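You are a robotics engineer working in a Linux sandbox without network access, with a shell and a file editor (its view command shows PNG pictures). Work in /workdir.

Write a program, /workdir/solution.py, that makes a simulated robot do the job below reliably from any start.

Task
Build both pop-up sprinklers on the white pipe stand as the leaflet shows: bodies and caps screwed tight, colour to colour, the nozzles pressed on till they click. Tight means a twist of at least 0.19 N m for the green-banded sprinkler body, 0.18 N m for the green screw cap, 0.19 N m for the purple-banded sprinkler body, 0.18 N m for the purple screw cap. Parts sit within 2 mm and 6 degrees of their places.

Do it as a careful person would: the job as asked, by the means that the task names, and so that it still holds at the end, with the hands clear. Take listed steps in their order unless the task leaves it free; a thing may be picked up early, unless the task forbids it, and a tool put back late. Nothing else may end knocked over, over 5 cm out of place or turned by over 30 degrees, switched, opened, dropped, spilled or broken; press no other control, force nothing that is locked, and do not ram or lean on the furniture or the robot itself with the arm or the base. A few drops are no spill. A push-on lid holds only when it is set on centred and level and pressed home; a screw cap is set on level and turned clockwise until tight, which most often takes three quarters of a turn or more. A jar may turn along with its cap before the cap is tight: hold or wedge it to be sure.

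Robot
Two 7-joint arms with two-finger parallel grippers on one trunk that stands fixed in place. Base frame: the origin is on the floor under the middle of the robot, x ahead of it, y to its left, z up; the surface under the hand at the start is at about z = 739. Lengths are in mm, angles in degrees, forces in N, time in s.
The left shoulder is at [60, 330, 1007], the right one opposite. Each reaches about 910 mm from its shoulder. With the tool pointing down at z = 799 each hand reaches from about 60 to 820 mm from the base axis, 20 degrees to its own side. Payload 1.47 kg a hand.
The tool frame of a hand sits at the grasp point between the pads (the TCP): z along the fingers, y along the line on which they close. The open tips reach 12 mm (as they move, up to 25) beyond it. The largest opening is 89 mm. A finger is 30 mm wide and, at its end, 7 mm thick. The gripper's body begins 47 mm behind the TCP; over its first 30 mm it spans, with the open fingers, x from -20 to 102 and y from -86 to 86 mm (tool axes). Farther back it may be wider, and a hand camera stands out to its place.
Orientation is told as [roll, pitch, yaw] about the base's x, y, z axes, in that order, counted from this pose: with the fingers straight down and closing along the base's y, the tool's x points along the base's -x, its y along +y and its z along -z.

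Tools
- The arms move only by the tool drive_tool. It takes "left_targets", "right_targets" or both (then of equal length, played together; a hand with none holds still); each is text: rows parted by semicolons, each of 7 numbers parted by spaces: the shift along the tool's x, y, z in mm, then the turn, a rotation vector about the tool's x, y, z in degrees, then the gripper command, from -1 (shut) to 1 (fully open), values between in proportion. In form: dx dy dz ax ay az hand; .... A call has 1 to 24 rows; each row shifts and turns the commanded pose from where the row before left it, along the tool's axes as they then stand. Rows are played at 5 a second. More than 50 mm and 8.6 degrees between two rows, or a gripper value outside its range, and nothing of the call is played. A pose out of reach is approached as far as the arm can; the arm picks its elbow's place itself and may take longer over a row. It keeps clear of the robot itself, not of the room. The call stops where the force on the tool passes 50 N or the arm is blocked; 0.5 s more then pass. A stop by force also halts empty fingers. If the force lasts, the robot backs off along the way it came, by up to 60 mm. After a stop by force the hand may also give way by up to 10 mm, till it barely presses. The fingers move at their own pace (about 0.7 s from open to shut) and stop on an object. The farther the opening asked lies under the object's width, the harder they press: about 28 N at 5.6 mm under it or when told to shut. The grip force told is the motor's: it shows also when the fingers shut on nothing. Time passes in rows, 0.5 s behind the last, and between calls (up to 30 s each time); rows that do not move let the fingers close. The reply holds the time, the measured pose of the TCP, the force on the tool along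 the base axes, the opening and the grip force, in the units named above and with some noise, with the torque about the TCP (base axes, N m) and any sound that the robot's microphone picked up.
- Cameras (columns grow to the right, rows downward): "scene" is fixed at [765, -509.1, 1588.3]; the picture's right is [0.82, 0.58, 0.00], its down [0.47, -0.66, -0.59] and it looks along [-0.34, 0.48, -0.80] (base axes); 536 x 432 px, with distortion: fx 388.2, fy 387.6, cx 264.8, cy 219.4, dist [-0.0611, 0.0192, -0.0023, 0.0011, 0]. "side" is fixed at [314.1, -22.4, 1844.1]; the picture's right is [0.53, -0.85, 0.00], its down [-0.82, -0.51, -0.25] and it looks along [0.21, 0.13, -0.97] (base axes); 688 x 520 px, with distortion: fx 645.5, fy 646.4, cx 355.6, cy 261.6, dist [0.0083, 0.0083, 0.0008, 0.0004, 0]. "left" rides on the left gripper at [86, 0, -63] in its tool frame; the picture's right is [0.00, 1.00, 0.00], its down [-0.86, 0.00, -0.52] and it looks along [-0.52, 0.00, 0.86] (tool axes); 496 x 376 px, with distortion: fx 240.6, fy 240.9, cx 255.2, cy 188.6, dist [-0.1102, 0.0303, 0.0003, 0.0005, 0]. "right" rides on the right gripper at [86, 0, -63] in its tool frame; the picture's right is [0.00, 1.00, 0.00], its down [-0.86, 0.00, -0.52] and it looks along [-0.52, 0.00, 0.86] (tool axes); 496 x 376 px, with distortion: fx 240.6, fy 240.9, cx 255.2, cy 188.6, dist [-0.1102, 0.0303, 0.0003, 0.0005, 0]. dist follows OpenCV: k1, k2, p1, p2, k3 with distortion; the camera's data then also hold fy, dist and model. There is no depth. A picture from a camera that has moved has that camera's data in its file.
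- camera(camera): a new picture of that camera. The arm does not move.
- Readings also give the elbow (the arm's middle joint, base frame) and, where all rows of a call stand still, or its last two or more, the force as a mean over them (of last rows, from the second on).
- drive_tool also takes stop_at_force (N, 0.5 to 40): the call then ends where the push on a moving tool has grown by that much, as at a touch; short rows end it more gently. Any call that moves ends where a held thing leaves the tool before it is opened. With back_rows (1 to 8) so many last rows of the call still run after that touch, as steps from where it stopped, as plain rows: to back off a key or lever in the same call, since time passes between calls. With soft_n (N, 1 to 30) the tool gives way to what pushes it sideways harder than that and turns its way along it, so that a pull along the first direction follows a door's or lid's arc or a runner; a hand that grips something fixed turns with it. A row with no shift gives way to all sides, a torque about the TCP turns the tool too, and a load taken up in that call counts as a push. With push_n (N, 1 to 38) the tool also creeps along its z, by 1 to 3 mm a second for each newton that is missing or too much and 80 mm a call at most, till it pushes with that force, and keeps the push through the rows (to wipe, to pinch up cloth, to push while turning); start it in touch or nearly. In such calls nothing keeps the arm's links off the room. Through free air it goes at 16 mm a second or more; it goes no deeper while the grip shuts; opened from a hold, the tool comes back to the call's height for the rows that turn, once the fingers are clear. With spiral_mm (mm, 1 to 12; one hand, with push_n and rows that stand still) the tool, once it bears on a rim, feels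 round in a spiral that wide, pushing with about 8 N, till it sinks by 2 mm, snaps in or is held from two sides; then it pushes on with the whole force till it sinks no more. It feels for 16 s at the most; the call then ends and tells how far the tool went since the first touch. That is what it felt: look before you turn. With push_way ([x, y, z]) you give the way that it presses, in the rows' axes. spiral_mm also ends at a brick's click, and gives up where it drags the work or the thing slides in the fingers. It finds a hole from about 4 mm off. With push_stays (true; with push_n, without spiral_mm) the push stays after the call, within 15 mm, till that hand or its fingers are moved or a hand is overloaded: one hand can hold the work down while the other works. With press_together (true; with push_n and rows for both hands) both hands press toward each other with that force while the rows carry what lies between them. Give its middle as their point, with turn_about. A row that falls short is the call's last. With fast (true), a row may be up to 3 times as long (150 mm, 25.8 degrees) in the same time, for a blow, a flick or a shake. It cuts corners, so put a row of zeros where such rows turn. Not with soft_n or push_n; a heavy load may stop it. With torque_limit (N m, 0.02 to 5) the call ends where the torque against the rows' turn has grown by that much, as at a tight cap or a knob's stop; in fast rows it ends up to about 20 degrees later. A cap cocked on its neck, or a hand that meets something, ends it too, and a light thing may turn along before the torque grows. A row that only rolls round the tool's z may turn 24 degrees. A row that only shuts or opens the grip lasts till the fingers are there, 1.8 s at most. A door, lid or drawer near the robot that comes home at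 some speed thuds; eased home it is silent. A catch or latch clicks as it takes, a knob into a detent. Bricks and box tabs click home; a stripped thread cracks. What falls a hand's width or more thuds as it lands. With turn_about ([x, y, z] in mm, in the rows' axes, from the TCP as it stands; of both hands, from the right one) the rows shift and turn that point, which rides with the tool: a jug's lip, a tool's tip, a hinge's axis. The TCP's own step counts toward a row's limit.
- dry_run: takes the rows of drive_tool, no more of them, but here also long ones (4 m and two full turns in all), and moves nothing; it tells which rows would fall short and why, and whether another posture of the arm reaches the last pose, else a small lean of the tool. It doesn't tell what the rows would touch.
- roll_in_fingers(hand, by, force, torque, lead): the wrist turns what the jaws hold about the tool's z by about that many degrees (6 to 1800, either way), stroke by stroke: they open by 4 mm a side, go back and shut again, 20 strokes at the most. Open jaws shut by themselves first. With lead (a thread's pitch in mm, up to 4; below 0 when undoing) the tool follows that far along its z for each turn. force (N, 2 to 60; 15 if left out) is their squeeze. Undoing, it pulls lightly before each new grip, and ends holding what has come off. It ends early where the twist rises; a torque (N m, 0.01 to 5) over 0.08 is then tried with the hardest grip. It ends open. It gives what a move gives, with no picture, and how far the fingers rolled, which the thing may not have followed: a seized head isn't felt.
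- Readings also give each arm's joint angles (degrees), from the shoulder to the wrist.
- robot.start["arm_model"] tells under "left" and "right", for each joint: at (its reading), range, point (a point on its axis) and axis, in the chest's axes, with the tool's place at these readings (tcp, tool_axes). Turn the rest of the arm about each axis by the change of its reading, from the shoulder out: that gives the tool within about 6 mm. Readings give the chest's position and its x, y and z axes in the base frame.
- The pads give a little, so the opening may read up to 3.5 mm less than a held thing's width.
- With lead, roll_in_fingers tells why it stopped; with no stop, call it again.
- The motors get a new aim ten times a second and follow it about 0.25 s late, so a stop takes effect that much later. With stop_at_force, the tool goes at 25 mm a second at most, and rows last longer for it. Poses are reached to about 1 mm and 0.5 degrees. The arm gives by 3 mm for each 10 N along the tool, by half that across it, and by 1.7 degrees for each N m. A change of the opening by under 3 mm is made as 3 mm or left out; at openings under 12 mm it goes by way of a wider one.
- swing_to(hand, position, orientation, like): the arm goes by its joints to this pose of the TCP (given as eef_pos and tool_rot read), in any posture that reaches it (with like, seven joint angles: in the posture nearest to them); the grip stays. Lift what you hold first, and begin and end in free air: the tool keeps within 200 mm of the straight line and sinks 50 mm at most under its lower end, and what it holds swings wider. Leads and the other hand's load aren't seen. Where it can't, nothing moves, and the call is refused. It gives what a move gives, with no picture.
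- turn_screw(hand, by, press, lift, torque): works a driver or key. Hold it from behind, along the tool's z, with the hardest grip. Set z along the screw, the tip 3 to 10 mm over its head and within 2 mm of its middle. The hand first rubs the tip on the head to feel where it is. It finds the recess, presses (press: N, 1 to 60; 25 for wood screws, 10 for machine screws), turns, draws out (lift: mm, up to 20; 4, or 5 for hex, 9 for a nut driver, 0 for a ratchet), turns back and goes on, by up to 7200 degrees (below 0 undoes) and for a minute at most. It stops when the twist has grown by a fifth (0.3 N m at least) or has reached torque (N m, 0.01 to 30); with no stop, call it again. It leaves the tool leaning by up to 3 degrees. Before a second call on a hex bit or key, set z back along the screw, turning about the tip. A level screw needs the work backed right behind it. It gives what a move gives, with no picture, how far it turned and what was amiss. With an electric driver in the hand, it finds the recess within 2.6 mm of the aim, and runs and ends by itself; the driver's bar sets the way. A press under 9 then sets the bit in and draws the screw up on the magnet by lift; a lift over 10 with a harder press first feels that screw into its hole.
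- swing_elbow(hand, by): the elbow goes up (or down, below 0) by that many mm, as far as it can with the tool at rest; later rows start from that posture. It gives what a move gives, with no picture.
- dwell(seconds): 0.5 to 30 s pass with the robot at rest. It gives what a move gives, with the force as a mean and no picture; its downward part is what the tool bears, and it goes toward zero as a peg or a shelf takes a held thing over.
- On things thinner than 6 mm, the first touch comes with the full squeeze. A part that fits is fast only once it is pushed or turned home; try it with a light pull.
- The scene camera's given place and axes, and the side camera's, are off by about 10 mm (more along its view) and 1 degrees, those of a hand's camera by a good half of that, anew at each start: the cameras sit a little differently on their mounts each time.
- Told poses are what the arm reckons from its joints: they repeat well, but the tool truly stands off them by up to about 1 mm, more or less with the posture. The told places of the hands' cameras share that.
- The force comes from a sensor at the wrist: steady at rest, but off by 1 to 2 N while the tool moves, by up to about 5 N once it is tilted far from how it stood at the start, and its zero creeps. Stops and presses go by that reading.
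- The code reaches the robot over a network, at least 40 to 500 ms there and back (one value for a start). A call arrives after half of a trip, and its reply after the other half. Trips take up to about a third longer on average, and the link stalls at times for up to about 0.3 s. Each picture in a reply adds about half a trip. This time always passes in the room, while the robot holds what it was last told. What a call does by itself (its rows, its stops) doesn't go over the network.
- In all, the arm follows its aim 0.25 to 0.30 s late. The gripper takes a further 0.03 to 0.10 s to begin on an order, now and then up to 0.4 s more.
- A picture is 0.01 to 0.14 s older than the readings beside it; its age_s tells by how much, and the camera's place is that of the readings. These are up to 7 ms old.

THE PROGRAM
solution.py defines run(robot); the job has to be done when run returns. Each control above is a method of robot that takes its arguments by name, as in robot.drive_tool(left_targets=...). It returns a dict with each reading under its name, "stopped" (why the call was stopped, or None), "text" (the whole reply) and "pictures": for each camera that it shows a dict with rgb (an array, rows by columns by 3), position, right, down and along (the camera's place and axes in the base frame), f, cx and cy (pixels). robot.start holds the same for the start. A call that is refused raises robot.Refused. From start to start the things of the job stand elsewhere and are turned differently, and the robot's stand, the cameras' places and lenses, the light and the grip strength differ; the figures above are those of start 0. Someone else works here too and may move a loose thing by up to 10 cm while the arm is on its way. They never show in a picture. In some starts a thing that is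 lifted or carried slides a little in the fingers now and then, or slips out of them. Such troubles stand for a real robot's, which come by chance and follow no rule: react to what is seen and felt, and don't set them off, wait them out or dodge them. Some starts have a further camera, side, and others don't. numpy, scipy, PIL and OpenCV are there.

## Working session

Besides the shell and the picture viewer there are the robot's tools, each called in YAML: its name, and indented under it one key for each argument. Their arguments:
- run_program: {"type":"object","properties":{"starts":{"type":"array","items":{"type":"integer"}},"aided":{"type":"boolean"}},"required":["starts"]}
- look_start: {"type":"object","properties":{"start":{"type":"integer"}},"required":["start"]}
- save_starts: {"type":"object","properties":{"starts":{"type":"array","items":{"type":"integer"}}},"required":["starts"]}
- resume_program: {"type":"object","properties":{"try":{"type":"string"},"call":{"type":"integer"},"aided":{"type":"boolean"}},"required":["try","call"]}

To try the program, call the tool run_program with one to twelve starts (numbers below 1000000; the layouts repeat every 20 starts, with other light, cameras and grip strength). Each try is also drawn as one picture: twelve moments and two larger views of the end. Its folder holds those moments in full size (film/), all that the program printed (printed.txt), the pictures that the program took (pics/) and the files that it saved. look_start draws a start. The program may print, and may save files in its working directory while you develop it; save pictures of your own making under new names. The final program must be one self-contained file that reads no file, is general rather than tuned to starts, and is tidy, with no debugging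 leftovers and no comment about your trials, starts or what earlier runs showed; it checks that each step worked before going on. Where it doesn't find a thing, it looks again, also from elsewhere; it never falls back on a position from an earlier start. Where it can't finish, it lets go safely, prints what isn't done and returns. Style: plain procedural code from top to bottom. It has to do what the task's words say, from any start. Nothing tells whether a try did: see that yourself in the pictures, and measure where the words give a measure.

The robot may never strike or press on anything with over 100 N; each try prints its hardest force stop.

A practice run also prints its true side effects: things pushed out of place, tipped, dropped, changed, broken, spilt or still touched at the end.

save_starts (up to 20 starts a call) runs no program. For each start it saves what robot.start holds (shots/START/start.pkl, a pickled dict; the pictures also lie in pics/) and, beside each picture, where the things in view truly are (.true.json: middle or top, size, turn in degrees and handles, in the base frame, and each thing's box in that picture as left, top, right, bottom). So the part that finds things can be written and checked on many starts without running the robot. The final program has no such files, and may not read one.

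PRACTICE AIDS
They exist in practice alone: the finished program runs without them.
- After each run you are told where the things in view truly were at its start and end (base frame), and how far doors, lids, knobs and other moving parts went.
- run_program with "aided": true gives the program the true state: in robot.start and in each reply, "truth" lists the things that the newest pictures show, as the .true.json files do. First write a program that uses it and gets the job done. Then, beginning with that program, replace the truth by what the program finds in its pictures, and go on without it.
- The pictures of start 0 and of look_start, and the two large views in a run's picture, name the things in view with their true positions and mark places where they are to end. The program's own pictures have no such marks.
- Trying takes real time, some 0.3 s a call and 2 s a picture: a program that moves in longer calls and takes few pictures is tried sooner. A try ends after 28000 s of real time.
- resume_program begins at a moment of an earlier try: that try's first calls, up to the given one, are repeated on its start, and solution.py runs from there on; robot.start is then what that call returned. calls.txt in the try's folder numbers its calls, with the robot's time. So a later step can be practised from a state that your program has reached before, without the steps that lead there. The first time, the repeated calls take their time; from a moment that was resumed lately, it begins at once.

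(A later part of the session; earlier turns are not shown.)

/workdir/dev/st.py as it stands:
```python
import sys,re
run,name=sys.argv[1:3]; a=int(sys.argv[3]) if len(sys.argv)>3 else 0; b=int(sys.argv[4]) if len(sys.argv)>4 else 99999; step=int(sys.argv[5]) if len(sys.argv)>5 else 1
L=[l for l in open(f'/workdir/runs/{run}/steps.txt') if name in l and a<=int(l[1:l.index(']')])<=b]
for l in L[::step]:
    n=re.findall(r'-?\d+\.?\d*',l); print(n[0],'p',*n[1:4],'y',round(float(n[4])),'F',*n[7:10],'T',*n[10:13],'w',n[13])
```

```bash
cd /workdir && ls && wc -l src/*.py && cat build.sh && python3 dev/st.py 031_start97 'purple body' 756 800 | head -40 | cut -c1-200
```

```text
build.sh
dev
pics
runs
shots
solution.py
src
src_old
start0
v
worlds
   32 src/a_head.py
  152 src/b_model.py
  353 src/c_motion.py
  193 src/d_vision.py
  182 src/e_search.py
  231 src/f_survey.py
  211 src/g_plan.py
  411 src/h_work.py
   38 src/z_dev.py
 1803 total
#!/bin/bash
cd /workdir
if [ "$1" = final ]; then cat src/[a-y]_*.py | grep -v '#DEV' > solution.py; else cat src/[a-z]_*.py $1 > solution.py; fi
python3 -c "import solution" && wc -l solution.py
761 p 0.1 -0.1 58. y 173 F -0.3 -0.3 0. T 0.03 -0.04 0.01 w 36.3
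762 p 0.1 0.3 57. y 173 F 0. -0.1 0.1 T 0.01 0. 0.01 w 36.3
763 p 0.2 0.3 55.6 y 173 F -0.3 -0.2 0.1 T 0.02 -0.04 0.01 w 36.3
764 p 0.2 -0.1 54.4 y 173 F -0.5 -0.2 0.1 T 0.03 -0.08 0.01 w 36.3
765 p -0. -0.2 53.3 y 173 F -2.3 -0.9 0.7 T -0.09 0.09 0. w 36.3
766 p -0. -0.3 53.2 y 173 F -1.6 -1. 3.4 T -0.12 0.12 0. w 36.3
767 p -0.3 -0.5 52.9 y 173 F -1.1 -0.8 2.2 T -0.09 0.05 0. w 36.3
767 p -0.4 0.1 53.5 y 173 F -0.3 -0.2 -0. T 0.02 -0.04 0. w 36.3
768 p -0.5 -0.4 56.8 y 173 F -0.4 -0.1 -0.5 T 0.01 -0.04 0. w 36.3
769 p -0.3 -0.3 55.7 y 173 F -0.5 -0.1 -0. T 0.01 -0.08 0. w 36.3
770 p -0.3 -0.2 54.5 y 173 F -0.3 -0.2 -0.2 T 0.02 -0.04 0.01 w 36.3
771 p -0.7 -0.6 53.4 y 173 F -0.8 -0.4 0.3 T -0.01 0.02 0.01 w 36.3
772 p -0.9 -0.6 53.3 y 173 F -2.4 -1.1 3. T -0.15 0.17 0.01 w 36.3
773 p -0.7 -0.6 53.3 y 173 F -2.3 -1. 2.8 T -0.14 0.17 0. w 36.3
774 p -0.8 -0.7 53.3 y 173 F -1.2 -0.5 0.7 T -0.09 0.04 0. w 36.3
774 p 1. 0.7 57.6 y 173 F -0.5 -0.1 -0.3 T 0. -0.07 0. w 36.3
775 p 1. 0.9 56.4 y 173 F -0.4 -0.2 -0.2 T 0.02 -0.06 0. w 36.3
776 p 0.1 -0. 54.7 y 173 F -0.2 -0.2 -0.2 T 0.03 -0.02 0. w 36.3
777 p 0.2 -0.1 53.3 y 173 F -0.1 -0.2 -0.1 T 0.02 -0.01 0.01 w 36.3
778 p 0.2 -0.1 52. y 173 F -0.4 -0. -0.3 T -0.01 -0.05 0. w 36.3
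779 p -0.8 0.5 49.7 y 173 F -0.7 1.3 -1.5 T -0.32 -0.21 -0.01 w 36.3
780 p 0.4 0.2 50.1 y 173 F -1. 2.5 -0.3 T -0.09 -0.09 -0.03 w 36.3
780 p 0.4 0.4 49.5 y 173 F -0.6 2.2 1.8 T -0.17 -0.07 -0.01 w 36.3
781 p 0.4 0.4 49.5 y 173 F -0.4 2.5 2.5 T -0.19 -0.02 -0.02 w 36.3
782 p 0.4 0.4 49.5 y 173 F -2.1 0.5 4.6 T -0.1 0.02 0.01 w 36.3
783 p 0.3 0.4 49.5 y 173 F 1.7 1.8 1.3 T -0.13 -0.04 0.03 w 36.3
784 p 0.3 0.4 49.5 y 173 F 1.4 1.6 1.5 T -0.11 -0.05 0.03 w 36.3
785 p 0.4 0.4 49.5 y 173 F 0.1 1.3 0.6 T -0.12 -0.1 0.02 w 36.3
786 p -0.5 0.2 51. y 173 F -0.6 -0. -0.4 T 0. -0.08 0. w 36.3
788 p -0.6 -0.4 49.9 y 173 F -0.3 -0. -3.2 T 0.05 -0.1 0.04 w 36.3
789 p -0.1 -0.1 51.1 y 173 F -0.3 -0.1 -0. T 0.02 -0.05 0. w 36.3
790 p -0.2 -0.2 49.7 y 173 F -0.3 0.1 -0. T -0.02 -0.04 0. w 36.3
791 p 0.1 -0. 49.7 y 173 F -0.5 -0.2 1.6 T 0.01 -0.04 0. w 36.3
792 p 0.1 0.1 49.7 y 173 F -0.9 -0.3 3.7 T -0.05 0. 0. w 36.3
792 p 0.2 0.1 49.7 y 173 F -0.5 -0. 2.7 T -0.03 -0.06 0. w 36.3
793 p 0.2 -0. 49.7 y 173 F -0. -0. 0.8 T 0.01 -0.08 0. w 36.3
794 p -0.4 1.4 54.1 y 173 F -0.3 -0.1 -0.7 T 0.01 -0.03 0. w 36.3
795 p -0.3 1.3 53. y 173 F -0.3 -0.3 -0.2 T 0.04 -0.03 0. w 36.3
796 p 0.7 0.5 51. y 173 F -0.3 0.1 -0.1 T -0.01 -0.05 0. w 36.1
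797 p 0.3 -0.1 50. y 173 F -0.2 0.6 -0.5 T 0.13 -0.13 0. w 36.1
```

```bash
cd /workdir && cat src/h_work.py
```

```text
# ---------------------------------------------------------------- picking up and setting down

def pick(thing, hand, how, ready):
    """Looks at a part again from near, grips it and lifts it."""
    views = inspect(hand, placed(thing, thing.kind.length / 2 * UP), how[1])
    world.loose = [other for other in world.loose if other is not thing]
    near = ndimage.maximum_filter(footprint(skin(thing)), 15)
    rivals = matches(thing.kind.role, views, layers([table_only(view) for view in views]), near, world.surveys > 1)
    seen = max(sum(rivals, [rated(thing, views)]), key=lambda match: match.merit + match.turn[:, 2] @ thing.turn[:, 2] / 40)
    dev_found('close', seen)  #DEV
    if seen.merit < 0.8:
        world.doubt = True
        raise Retry(f'that is no {thing.kind.name}')
    if seen.kind is not thing.kind:
        world.loose = [changed(other, kind=thing.kind) if other.kind is seen.kind else other for other in world.loose]
    if seen.kind is not thing.kind or norm(seen.foot - thing.foot) > 15 or seen.turn[:, 2] @ thing.turn[:, 2] < 0.9:
        world.loose.append(seen)
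        raise Retry(f'the {thing.kind.name} lies otherwise than it seemed')
    world.loose.append(seen)
    pose, load = grasp(seen, *how)
    rise = (skin(seen)[:, 2].max() - world.table + 14 - ground_gaps(pose, load.width)[0]) * UP
    world.tried.append(pose)
    grip(hand, load.width + SLACK)
    travel(hand, shifted(pose, rise))
    views.append(look(hand))
    thing = refined(seen, views)
    log('  low', (thing.foot - seen.foot).round(2), 'z', round(thing.foot[2] - world.table - thing.rest[0], 2), round(thing.support, 2), round(refined(thing, views[-1:], [0.01] * 6, [1.5]).support, 2), round(float(presence(thing, views[-1:])), 2))  #DEV
    if presence(thing, views[-1:]) < 0.3 or refined(thing, views[-1:], reaches=[1.5]).support < 0.25:
        raise Retry(f'the {thing.kind.name} is not under the hand')
    if not is_propped(thing):
        thing.foot[2] = world.table + thing.rest[0]
    pose, load = grasp(thing, *how)
    tare(hand)
    settle(hand, shifted(pose, rise), 1.5)
    move(hand, shifted(pose, 1.5 * UP), 5, stop_at_force=5)
    if not arrived(hand, pose) or 'leant' in world.readings['text']:
        move(hand, shifted(pose, rise))
        raise Retry(f'the {hand} arm met something on its way to the {thing.kind.name}')
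    settle(hand, pose, 0.5)
    grip(hand, load.width + 4)
    before = hand_pose(hand)
    width = grip(hand, 0)
    log('  gripped', width, load.width, (before - pose).round(2), (hand_pose(hand) - before).round(2), felt(hand)[0].round(1))  #DEV
    if not -4 < width - load.width < 2:
        grip(hand, load.width + SLACK)
        move(hand, shifted(pose, rise))
        raise Retry(f'the fingers did not get the {thing.kind.name}')
    world.loose.pop()
    world.load = changed(in_hand(thing, before), hand=hand, width=load.width, hold=load.hold, ready=ready)
    world.load.bias = slippage(cover_fingers(take_view(hand)))[0]
    nudge(hand, (hover(load) + 6) * UP, 7)


def slid(load, values):
    """The load after it has shifted along the pads' x and z and turned about their y and x."""
    turn, pivot = spin('y', values[2]) @ spin('x', values[3]), placed(load, load.hold * UP)
    return changed(load, foot=pivot + turn @ (load.foot - pivot) + [values[0], 0, values[1]], turn=turn @ load.turn)


def slippage(view):
    """How far the load seems to have slid along its axis, and to have tipped to one side between the pads."""
    def place(values):
        load = slid(world.load, values)
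        return axes(view.pose) @ load.turn, view.pose[:3] + axes(view.pose) @ load.foot, None

    shape, pads = partial(outline, world.load.kind.rods), axes(view.pose).T[::2]
    turn, foot, _ = place(np.zeros(4))
    points, tangents = shape((eye(view) - foot) @ turn) @ turn.T
    shifts = grid(round(world.load.kind.length ** 0.5 * 2), 1, 2)
    likely = shifts[np.argsort(-edge_votes(view, points + foot, tangents, shifts @ pads))[:6]]
    fits = [fit([(view, shape, place)], [*shift, 0, 0], (1, 1, 0.5, 5), (4, 3, 2, 1.5, 1.5)) for shift in [(0, 0), *likely]]
    values, support = max(fits, key=lambda result: np.nan_to_num(result[1][0]) - min(norm(result[0][:2]) / 60, 0.1))
    ray = pads @ (points.mean(0) + foot - eye(view))
    axis = pads @ turn[:, 2]
    surest = axis - 0.95 * ray * (ray @ axis) / (ray @ ray)
    log('  load', values.round(1), support.round(2), fits[0][1].round(2), round(surest @ values[:2] / (surest @ axis), 1), opening_of(view.hand))  #DEV
    return surest @ values[:2] / (surest @ axis), values[3]


def follow_load(view):
    """Notes it if the view shows that the load has moved in the fingers since it was gripped."""
    along, aside = slippage(view)
    along -= world.load.bias
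    if abs(along) > 1.5:
        log('  SLID', round(along, 1))  #DEV
        world.load = slid(world.load, [*along * world.load.turn[::2, 2], 0, 0])
    if abs(aside) > 2.5 and world.load.kind.role == 'filter':
        world.load = slid(world.load, [0, 0, 0, aside])


def let_go(hand, height):
    """Opens the fingers and lifts them over that height."""
    opening, world.load = opening_of(hand) + SLACK, None
    grip(hand, opening)
    nudge(hand, max(height + 12 - world.table - ground_gaps(hand_pose(hand), opening)[0], 5) * UP, 12)


def set_down(colour):
    """Stands the load on a free spot of the table, from where it can be picked up well."""
    hand = world.load.hand
    place = staging(hand, world.load, colour, carried().foot)
    if place is None:
        raise RuntimeError(f'there is no room for the {world.load.kind.name}')
    carry(shifted(laid(world.load, *place)[0], hover(world.load) * UP))
    look(hand)
    pose, thing = laid(world.load, *place)
    tare(hand)
    if not move(hand, shifted(off_table(pose, thing.width), 3 * UP), 3, stop_at_force=4):
        sink(hand, thing.foot, thing.foot[2] - 25, 2)
    log('  set down', (carried().foot - thing.foot).round(1), felt(hand)[0].round(1))  #DEV
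    grip(hand, thing.width + 3.5)
    world.loose.append(thing)
    let_go(hand, skin(thing)[:, 2].max())


# ---------------------------------------------------------------- fitting

def wrong_grip(trouble):
    """Marks the load to be set down and gripped anew."""
    world.load.ready = False
    return Retry(f'the {world.load.kind.name} {trouble}')


def note_fitted(colour, roles):
    world.fitted[colour] = roles
    world.stand.kind = stand_kind()


def sink(hand, aim, floor, force, step=1.5):
    """Lowers the load in small steps over the aim till it is at the floor, pushes with that force or clicks.

    It gives way to side forces, and tells whether it reached the floor.
    """
    for _ in range(100):
        foot, push = carried().foot, felt(hand)[0]
        dev_step(hand, aim)  #DEV
        if foot[2] <= floor or push[2] >= force or world.clicked:
            break
        aside = 0.5 * (aim - foot)[:2] if norm(push[:2]) < 1.5 else 0.15 * push[:2]
        nudge(hand, np.r_[np.clip(aside, -1.5, 1.5), -min(step, max(foot[2] - floor, 1))])
    return foot[2] <= floor


def comply(hand, push, turn=0, **options):
    """One small move that gives way to side forces, brings the push nearer to that asked and turns the load."""
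    here, foot = hand_pose(hand), carried().foot
    shift = np.clip((felt(hand)[0] - push * UP) * [0.15, 0.15, 0.4], -2, 2)
    poses = [np.r_[foot + spin('z', turn * share) @ (here[:3] - foot) + shift * share, here[3] + turn * share, here[4:]]
             for share in np.linspace(0, 1, int(abs(turn) / 8.3) + 2)]
    stopped = drive(hand, poses, **options)
    dev_step(hand, None)  #DEV
    return stopped


def bear(hand, push):
    for _ in range(12):
        if norm(felt(hand)[0] - push * UP) < 1.5:
            break
        comply(hand, push)


def thread(hand, aim, floor, force=3, step=1.5):
    """Sinks the load to the floor; where it catches on a rim, it tries again a little to the side."""
    for radius, angle in [(0, 0), *product((0.8, 1.6, 2.4), (0, 180, 60, 240, 120, 300))]:
        if radius: log('  PECK', radius, angle)  #DEV
        if sink(hand, aim + radius * spin('z', angle + 37 * radius)[:, 0], floor, force, step):
            return
        bear(hand, 0)
        nudge(hand, 4 * UP)
        if felt(hand)[0][2] < -2:
            log('  HELD', felt(hand)[0])  #DEV
            return
    raise wrong_grip('does not go in')


def twist(hand):
    """The torque against a clockwise turn of the load about its axis."""
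    force, torque = felt(hand)
    return (torque + np.cross(hand_pose(hand)[:3] - carried().foot, force) / 1000)[2]


def regrip(hand, yaw):
    """Opens the fingers, turns back round the part to that yaw and grips it again."""
    bear(hand, 0)
    load, part, start = world.load, carried(), hand_pose(hand)
    back = (yaw - start[3]) % 360
    world.load = None
    grip(hand, load.width + SLACK)
    drive(hand, [holding(load, part.foot, start[3] + turn) for turn in np.linspace(0, back, int(back / 8.3) + 2)])
    move(hand, holding(load, part.foot, yaw))
    settle(hand, holding(load, part.foot, yaw), 0.6)
    load = in_hand(part, hand_pose(hand))
    grip(hand, 0)
    world.load = load
    check_hold()


def screw(hand, yaws):
    """Turns the load clockwise, stroke by stroke, till it stops, and tightens it.  One that jams at once is undone."""
    strokes = 0
    for _ in range(60):
        left = (hand_pose(hand)[3] - yaws[-1] + 30) % 360 - 30
        if left < 10:
            strokes += 1
            regrip(hand, yaws[0])
            bear(hand, 5)
        elif comply(hand, 5, -min(left, 41), torque_limit=0.12) or twist(hand) > 0.12:
            bear(hand, 10)
            for _ in range(15):
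                if twist(hand) < 1.6 * TIGHT:
                    comply(hand, 10, -1.5)
            log('  tight', round(twist(hand), 2), strokes)  #DEV
            if twist(hand) > 1.25 * TIGHT and strokes:
                return
            if twist(hand) > 1.25 * TIGHT:
                comply(hand, 0, (yaws[0] + 10 - hand_pose(hand)[3]) % 360)
                raise wrong_grip('has jammed')
    raise RuntimeError(f'the {world.load.kind.name} does not get tight')


def press_on(hand, aim, floor):
    """Sets the load where it begins to slide onto its seat, and pushes it as hard as the grip allows."""
    sink(hand, aim, floor, 1.5)
    thread(hand, aim, max(carried().foot[2] - 1.2, floor + 5.5), 16)
    sink(hand, carried().foot, floor - 3, 22)


def tamp(hand, top, yaw, least, most):
    """Presses with the shut finger tips on a part till it clicks or is home; tells whether it is."""
    pose = np.r_[top + (tip_length(0) + 22) * UP, yaw, 0, 0]
    move(hand, pose)
    grip(hand, 0)
    tare(hand)
    settle(hand, pose, 0.7)
    move(hand, shifted(pose, -24 * UP), 3, stop_at_force=4)
    for _ in range(50):
        force, excess = felt(hand)[0], hand_pose(hand)[2] - tip_length(0) - top[2]
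        if world.clicked or excess < -3 or force[2] > (least if excess < 2 else most):
            break
        nudge(hand, np.r_[0.15 * force[:2], -1.5 if force[2] < 18 else -0.8])
    log('  tamp', force.round(1), round(excess, 1), world.clicked)  #DEV
    nudge(hand, 45 * UP, 8)
    return world.clicked or excess < 2.5


def take_back(hand, colour, part):
    """Tries a part on a post with a light pull, and keeps it if it comes off."""
    pose, _ = grasp(part, 0, hand_pose(hand)[3])
    grip(hand, part.width + SLACK)
    move(hand, pose, 5, stop_at_force=5)
    grip(hand, 0)
    if move(hand, shifted(pose, 25 * UP), 2, stop_at_force=3):
        let_go(hand, skin(part)[:, 2].max())
        return
    world.load = in_hand(part, pose)
    note_fitted(colour, world.fitted[colour][:-1])
    raise wrong_grip('did not click')


def take_aim(hand, colour, yaw):
    """Brings the load over a post; tells where the post's axis is, and where the stem on it stands."""
    world.post_views = world.post_views or inspect_post(hand, colour, yaw)
    carry(over_post(world.load, colour, yaw, 25))
    views, world.post_views = world.post_views + [look(hand)], []
    if norm(skin(found_anew(world.stand, views[-1:])) - skin(world.stand), axis=1).mean() > 3:
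        raise Retry('the stand has shifted')
    axis = top = refined(post(colour, ('post', 'body', 'cap')), views, ACROSS)
    if 'stem' in world.fitted[colour]:
        top = refined(changed(post(colour, ['stem', 'filter']), foot=axis.foot), views, ACROSS)
    log('  aim', (axis.foot - post(colour).foot).round(2), round(axis.support, 2), (top.foot - axis.foot).round(2), round(top.support, 2))  #DEV
    mouth = top.foot + stack_height(colour) * UP
    move(hand, holding(world.load, mouth + hover(world.load) * UP, yaw))
    tare(hand)
    move(hand, holding(world.load, mouth + 6 * UP, yaw), 3, stop_at_force=4)
    return axis.foot, top.foot


def within_reach(hand, floor, rim):
    """That floor, or how low the load's foot gets before the finger tips meet the rim."""
    return max(floor, carried().foot[2] - ground_gaps(hand_pose(hand), opening_of(hand))[0] + rim + 2 - world.table)


def insert(hand, colour, axis, top, yaws):
    """Lowers the load from over its post to its seat, in the way that its role needs."""
    role = world.load.kind.role
    mouth, floor = world.table + stack_height(colour), world.table + seat(colour, role)
    rim = world.table + seat(colour, 'body') + world.kit[colour]['body'].length
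    if role == 'body':
        thread(hand, axis, mouth - 3.5)
        sink(hand, carried().foot, floor, 4)
        screw(hand, yaws)
    elif role == 'stem':
        thread(hand, axis, mouth - 4)
        thread(hand, axis, within_reach(hand, floor + 6, rim), step=3)
        sink(hand, axis, within_reach(hand, floor - 3, rim), 2)
    elif role == 'spring':
        thread(hand, top, mouth - 10)
        thread(hand, top, within_reach(hand, floor, rim + 3), step=3)
    elif role == 'seal':
        thread(hand, top, mouth - 3.5)
        sink(hand, axis, rim + 3, 36, 2)
        thread(hand, axis, floor + 3, min(felt(hand)[0][2] + 10, 42))
        sink(hand, axis, floor - 3, min(felt(hand)[0][2] + 8, 42))
    elif role == 'cap':
        thread(hand, axis, rim + 8, step=3)
        thread(hand, axis, rim + 1)
        sink(hand, carried().foot, floor, 4)
        screw(hand, yaws)
    elif role == 'filter':
        thread(hand, top, mouth - 3.5)
        sink(hand, carried().foot, within_reach(hand, floor, mouth), 10)
    else:
        press_on(hand, top, floor)
    log('  FITTED', world.load.kind.name, (carried().foot - [*axis[:2], floor]).round(1), felt(hand)[0].round(1), world.clicked)  #DEV
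    bear(hand, 0)


def deliver(colour):
    """Takes the load to its post, fits it and lets go."""
    hand, kind = world.load.hand, world.load.kind
    if not can_fit(hand, world.load, colour):
        raise wrong_grip('has to be gripped anew')
    yaws = work_yaws(hand, world.load, colour)
    yaw = yaws[0 if kind.role in ('body', 'cap') else len(yaws) // 2]
    axis, top = take_aim(hand, colour, yaw)
    insert(hand, colour, axis, top, yaws)
    part = carried()
    note_fitted(colour, world.fitted[colour] + [kind.role])
    crown = top + stack_height(colour) * UP
    let_go(hand, max(crown[2], skin(part)[:, 2].max()))
    if kind.role == 'filter' and not tamp(hand, crown, yaw, 8, 25):
        raise RuntimeError('the filter does not go home')
    if kind.role == 'nozzle' and not (world.clicked or tamp(hand, crown, yaw, 42, 42)):
        take_back(hand, colour, part)


def confirm(colour, role):
    """Makes sure that the part fitted last shows on its post; a spring is hidden in its body."""
    foot = post(colour).foot
    hand = min(HANDS, key=lambda hand: norm(hand_pose(hand)[:3] - foot) + norm(SHOULDER[hand] - foot) / 2)
    views = inspect_post(hand, colour, hand_pose(hand)[3])
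    part = refined(post(colour, ['stem' if role == 'spring' else role]), views, (3, 3, 3, 0.01, 0.01, 0.01))
    merit = part.support + np.nan_to_num([likeness(part, view)[0] for view in views]).max()
    log('  CHECK', (part.foot - post(colour).foot).round(2), round(part.support, 2), round(merit, 2))  #DEV
    if merit < 0.6:
        note_fitted(colour, world.fitted[colour][:-1])
        world.doubt = True
        raise Retry(f'the {role} is not on the {colour} post')


def fit_part(colour, role):
    """Fetches a part and fits it, by way of a free spot on the table where it first needs another grip."""
    world.tried = []
    for _ in range(25):
        try:
            world.clicked = False
            if world.doubt:
                survey()
            if role in world.fitted[colour]:
                confirm(colour, role)
                return
            if not world.load:
                thing = find(world.kit[colour][role], colour)
                hand, how, ready = plan(thing, colour)
                if ready:
                    world.post_views = inspect_post(hand, colour, how[1])
                pick(thing, hand, how, ready)
            if world.load.ready:
                deliver(colour)
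            else:
                set_down(colour)
        except Retry as reason:
            print(f'Trying again: {reason}.')
            log('RETRY', reason)  #DEV
    raise RuntimeError(f'the {role} of the {colour} sprinkler could not be fitted')


def clear_hands():
    """Leaves a part that is still held on its post or on the table, and takes both hands aside."""
    with suppress(Retry, RuntimeError):
        if world.load and not any(norm((carried().foot - post(colour).foot)[:2]) < 20
                                  and carried().foot[2] < world.table + stack_height(colour) - 3 for colour in POSTS):
            set_down('green')
    if world.load:
        let_go(world.load.hand, skin(carried())[:, 2].max())
    for hand in HANDS:
        with suppress(Retry):
            park(hand)


def run(robot):
    vars(world).update(robot=robot, readings=dict(robot.start), kit=make_kit(), props=make_props(), table=740.,
                       opening=dict.fromkeys(HANDS, WIDE_OPEN), mount=dict.fromkeys(HANDS, np.zeros(6)),
                       finger_views={}, tone={}, fitted={colour: ['post'] for colour in POSTS}, stand=None,
                       leaflet=None, loose=[], clutter=np.zeros(CELLS, bool), load=None, clicked=False, doubt=True,
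                       surveys=0, post_views=[])
    dev_start()  #DEV
    to_do = list(product(STEPS, POSTS))
    try:
        for hand in HANDS:
            swing(hand, PARKED[hand])
        while to_do:
            fit_part(*to_do[0][::-1])
            to_do.pop(0)
        print('Both sprinklers are built.')
    except (RuntimeError, robot.Refused) as reason:
        print(f'Stopped: {reason}. Not done:', ', '.join(f'{role} ({colour})' for role, colour in to_do))
        log('STOPPED', reason)  #DEV
    clear_hands()
```

```bash
cd /workdir && ls runs | tail -8; awk '$1>=690 && $1<=1100' runs/031_start97/log.txt | cut -c1-170 | head -60; python3 dev/st.py 031_start97 'purple body' 950 1200 | head -30 | cut -c1-120
```

```text
031_start97
031_start98
031_start99
032_start98
033_start97
034_start97
035_start97
036_start97
955 p -0.6 0. 3.1 y 28 F 0. -0.3 0.2 T 0.04 0.01 0.01 w 36.1
956 p -0.5 0.2 1.9 y 28 F 0. -0.3 0.3 T 0.05 -0. 0.01 w 36.1
956 p 0.6 -0.4 0.7 y 28 F 0. -0.4 0.1 T 0.06 0.01 0.01 w 36.1
957 p 0.3 -0. -0.1 y 28 F 0.8 -0.5 2.4 T 0.01 -0.06 0.02 w 36.1
1024 p 0.9 1.1 59.5 y 173 F 0. -0.3 -0.2 T 0.04 -0.01 0. w 36.3
1025 p 0.4 0. 57.6 y 173 F 0. -0. 0.1 T -0.01 0. -0. w 36.3
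1026 p 0.1 0. 56.5 y 173 F -0.1 -0.1 0.1 T 0.01 -0.01 -0. w 36.3
1027 p 0.1 -0.2 54.7 y 173 F 0. -0.3 -0.4 T 0.03 0. -0. w 36.3
1028 p 0.2 0.1 53.3 y 173 F -0.1 -0. -0.1 T -0.01 -0.02 -0. w 36.3
1029 p -0.4 0. 51.2 y 173 F 0.3 -0.2 0. T 0.03 0.04 -0. w 36.3
1030 p -0.1 -0.1 50. y 173 F -1.4 -0.7 0.3 T 0.01 -0.08 -0.01 w 36.3
1030 p -0.2 -0.1 50. y 173 F -1.9 -0.7 2.2 T -0.01 -0.06 -0.01 w 36.3
1031 p -0.3 -0. 49.9 y 173 F -2.6 -0.9 3.8 T -0.04 -0.1 0. w 36.3
1032 p -0.4 -0. 49.8 y 173 F -1.1 -0.3 0.8 T 0.02 -0.17 0. w 36.3
1033 p -1. 0.4 55.6 y 173 F 0.5 0.4 0.4 T -0.06 0.08 -0.01 w 36.3
1034 p -1.4 0.4 52.1 y 173 F -0.2 -0.4 0.1 T 0.05 -0.03 -0. w 36.3
1035 p -0.3 0. 50.3 y 173 F -1.2 -0.3 -0.3 T 0.03 -0.1 0. w 36.3
1036 p -0.3 0. 50.2 y 173 F -2.1 -0.9 2.1 T 0. -0.08 0. w 36.3
1037 p -0.9 -0.2 50.1 y 173 F -1.9 0.9 3.4 T -0.07 -0.18 -0.03 w 36.3
1038 p -1. -0.1 50.1 y 173 F -0.5 0.5 0.5 T -0.04 -0.16 0.01 w 36.3
1038 p 0. 0. 51.4 y 173 F -0.1 -0.3 -4.5 T 0.2 -0.07 -0.01 w 36.3
1039 p 0.4 0.9 51.5 y 173 F -0.5 0.9 -3. T 0.18 -0.11 -0.02 w 36.3
1040 p 0.5 0.3 51. y 173 F -0.5 1.8 -1.6 T 0.1 -0.11 -0. w 36.3
1041 p 0.3 0. 50.1 y 173 F -0.7 1.9 0.2 T -0.05 -0.12 -0.02 w 36.3
1042 p 0.4 0.1 50. y 173 F -1.4 2. 2.9 T -0.05 -0.15 -0.03 w 36.3
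1043 p 0.2 0.2 50. y 173 F -2.6 0.2 4.7 T -0.04 -0.09 -0.01 w 36.3
1044 p -0.4 0.1 49.7 y 132 F -1.2 2.5 3.9 T -0.13 -0.16 0.03 w 36.3
1046 p -0.3 0.2 49.5 y 91 F -1.8 1.7 4.4 T -0.19 0.07 0.03 w 36.3
1048 p 0. 0.1 49.3 y 50 F -0.4 2.6 3.4 T -0.3 -0.1 0.03 w 36.3
1049 p -0. -0. 49.1 y 9 F 1.3 2.3 3.7 T -0.27 0.23 0.03 w 36.3
```

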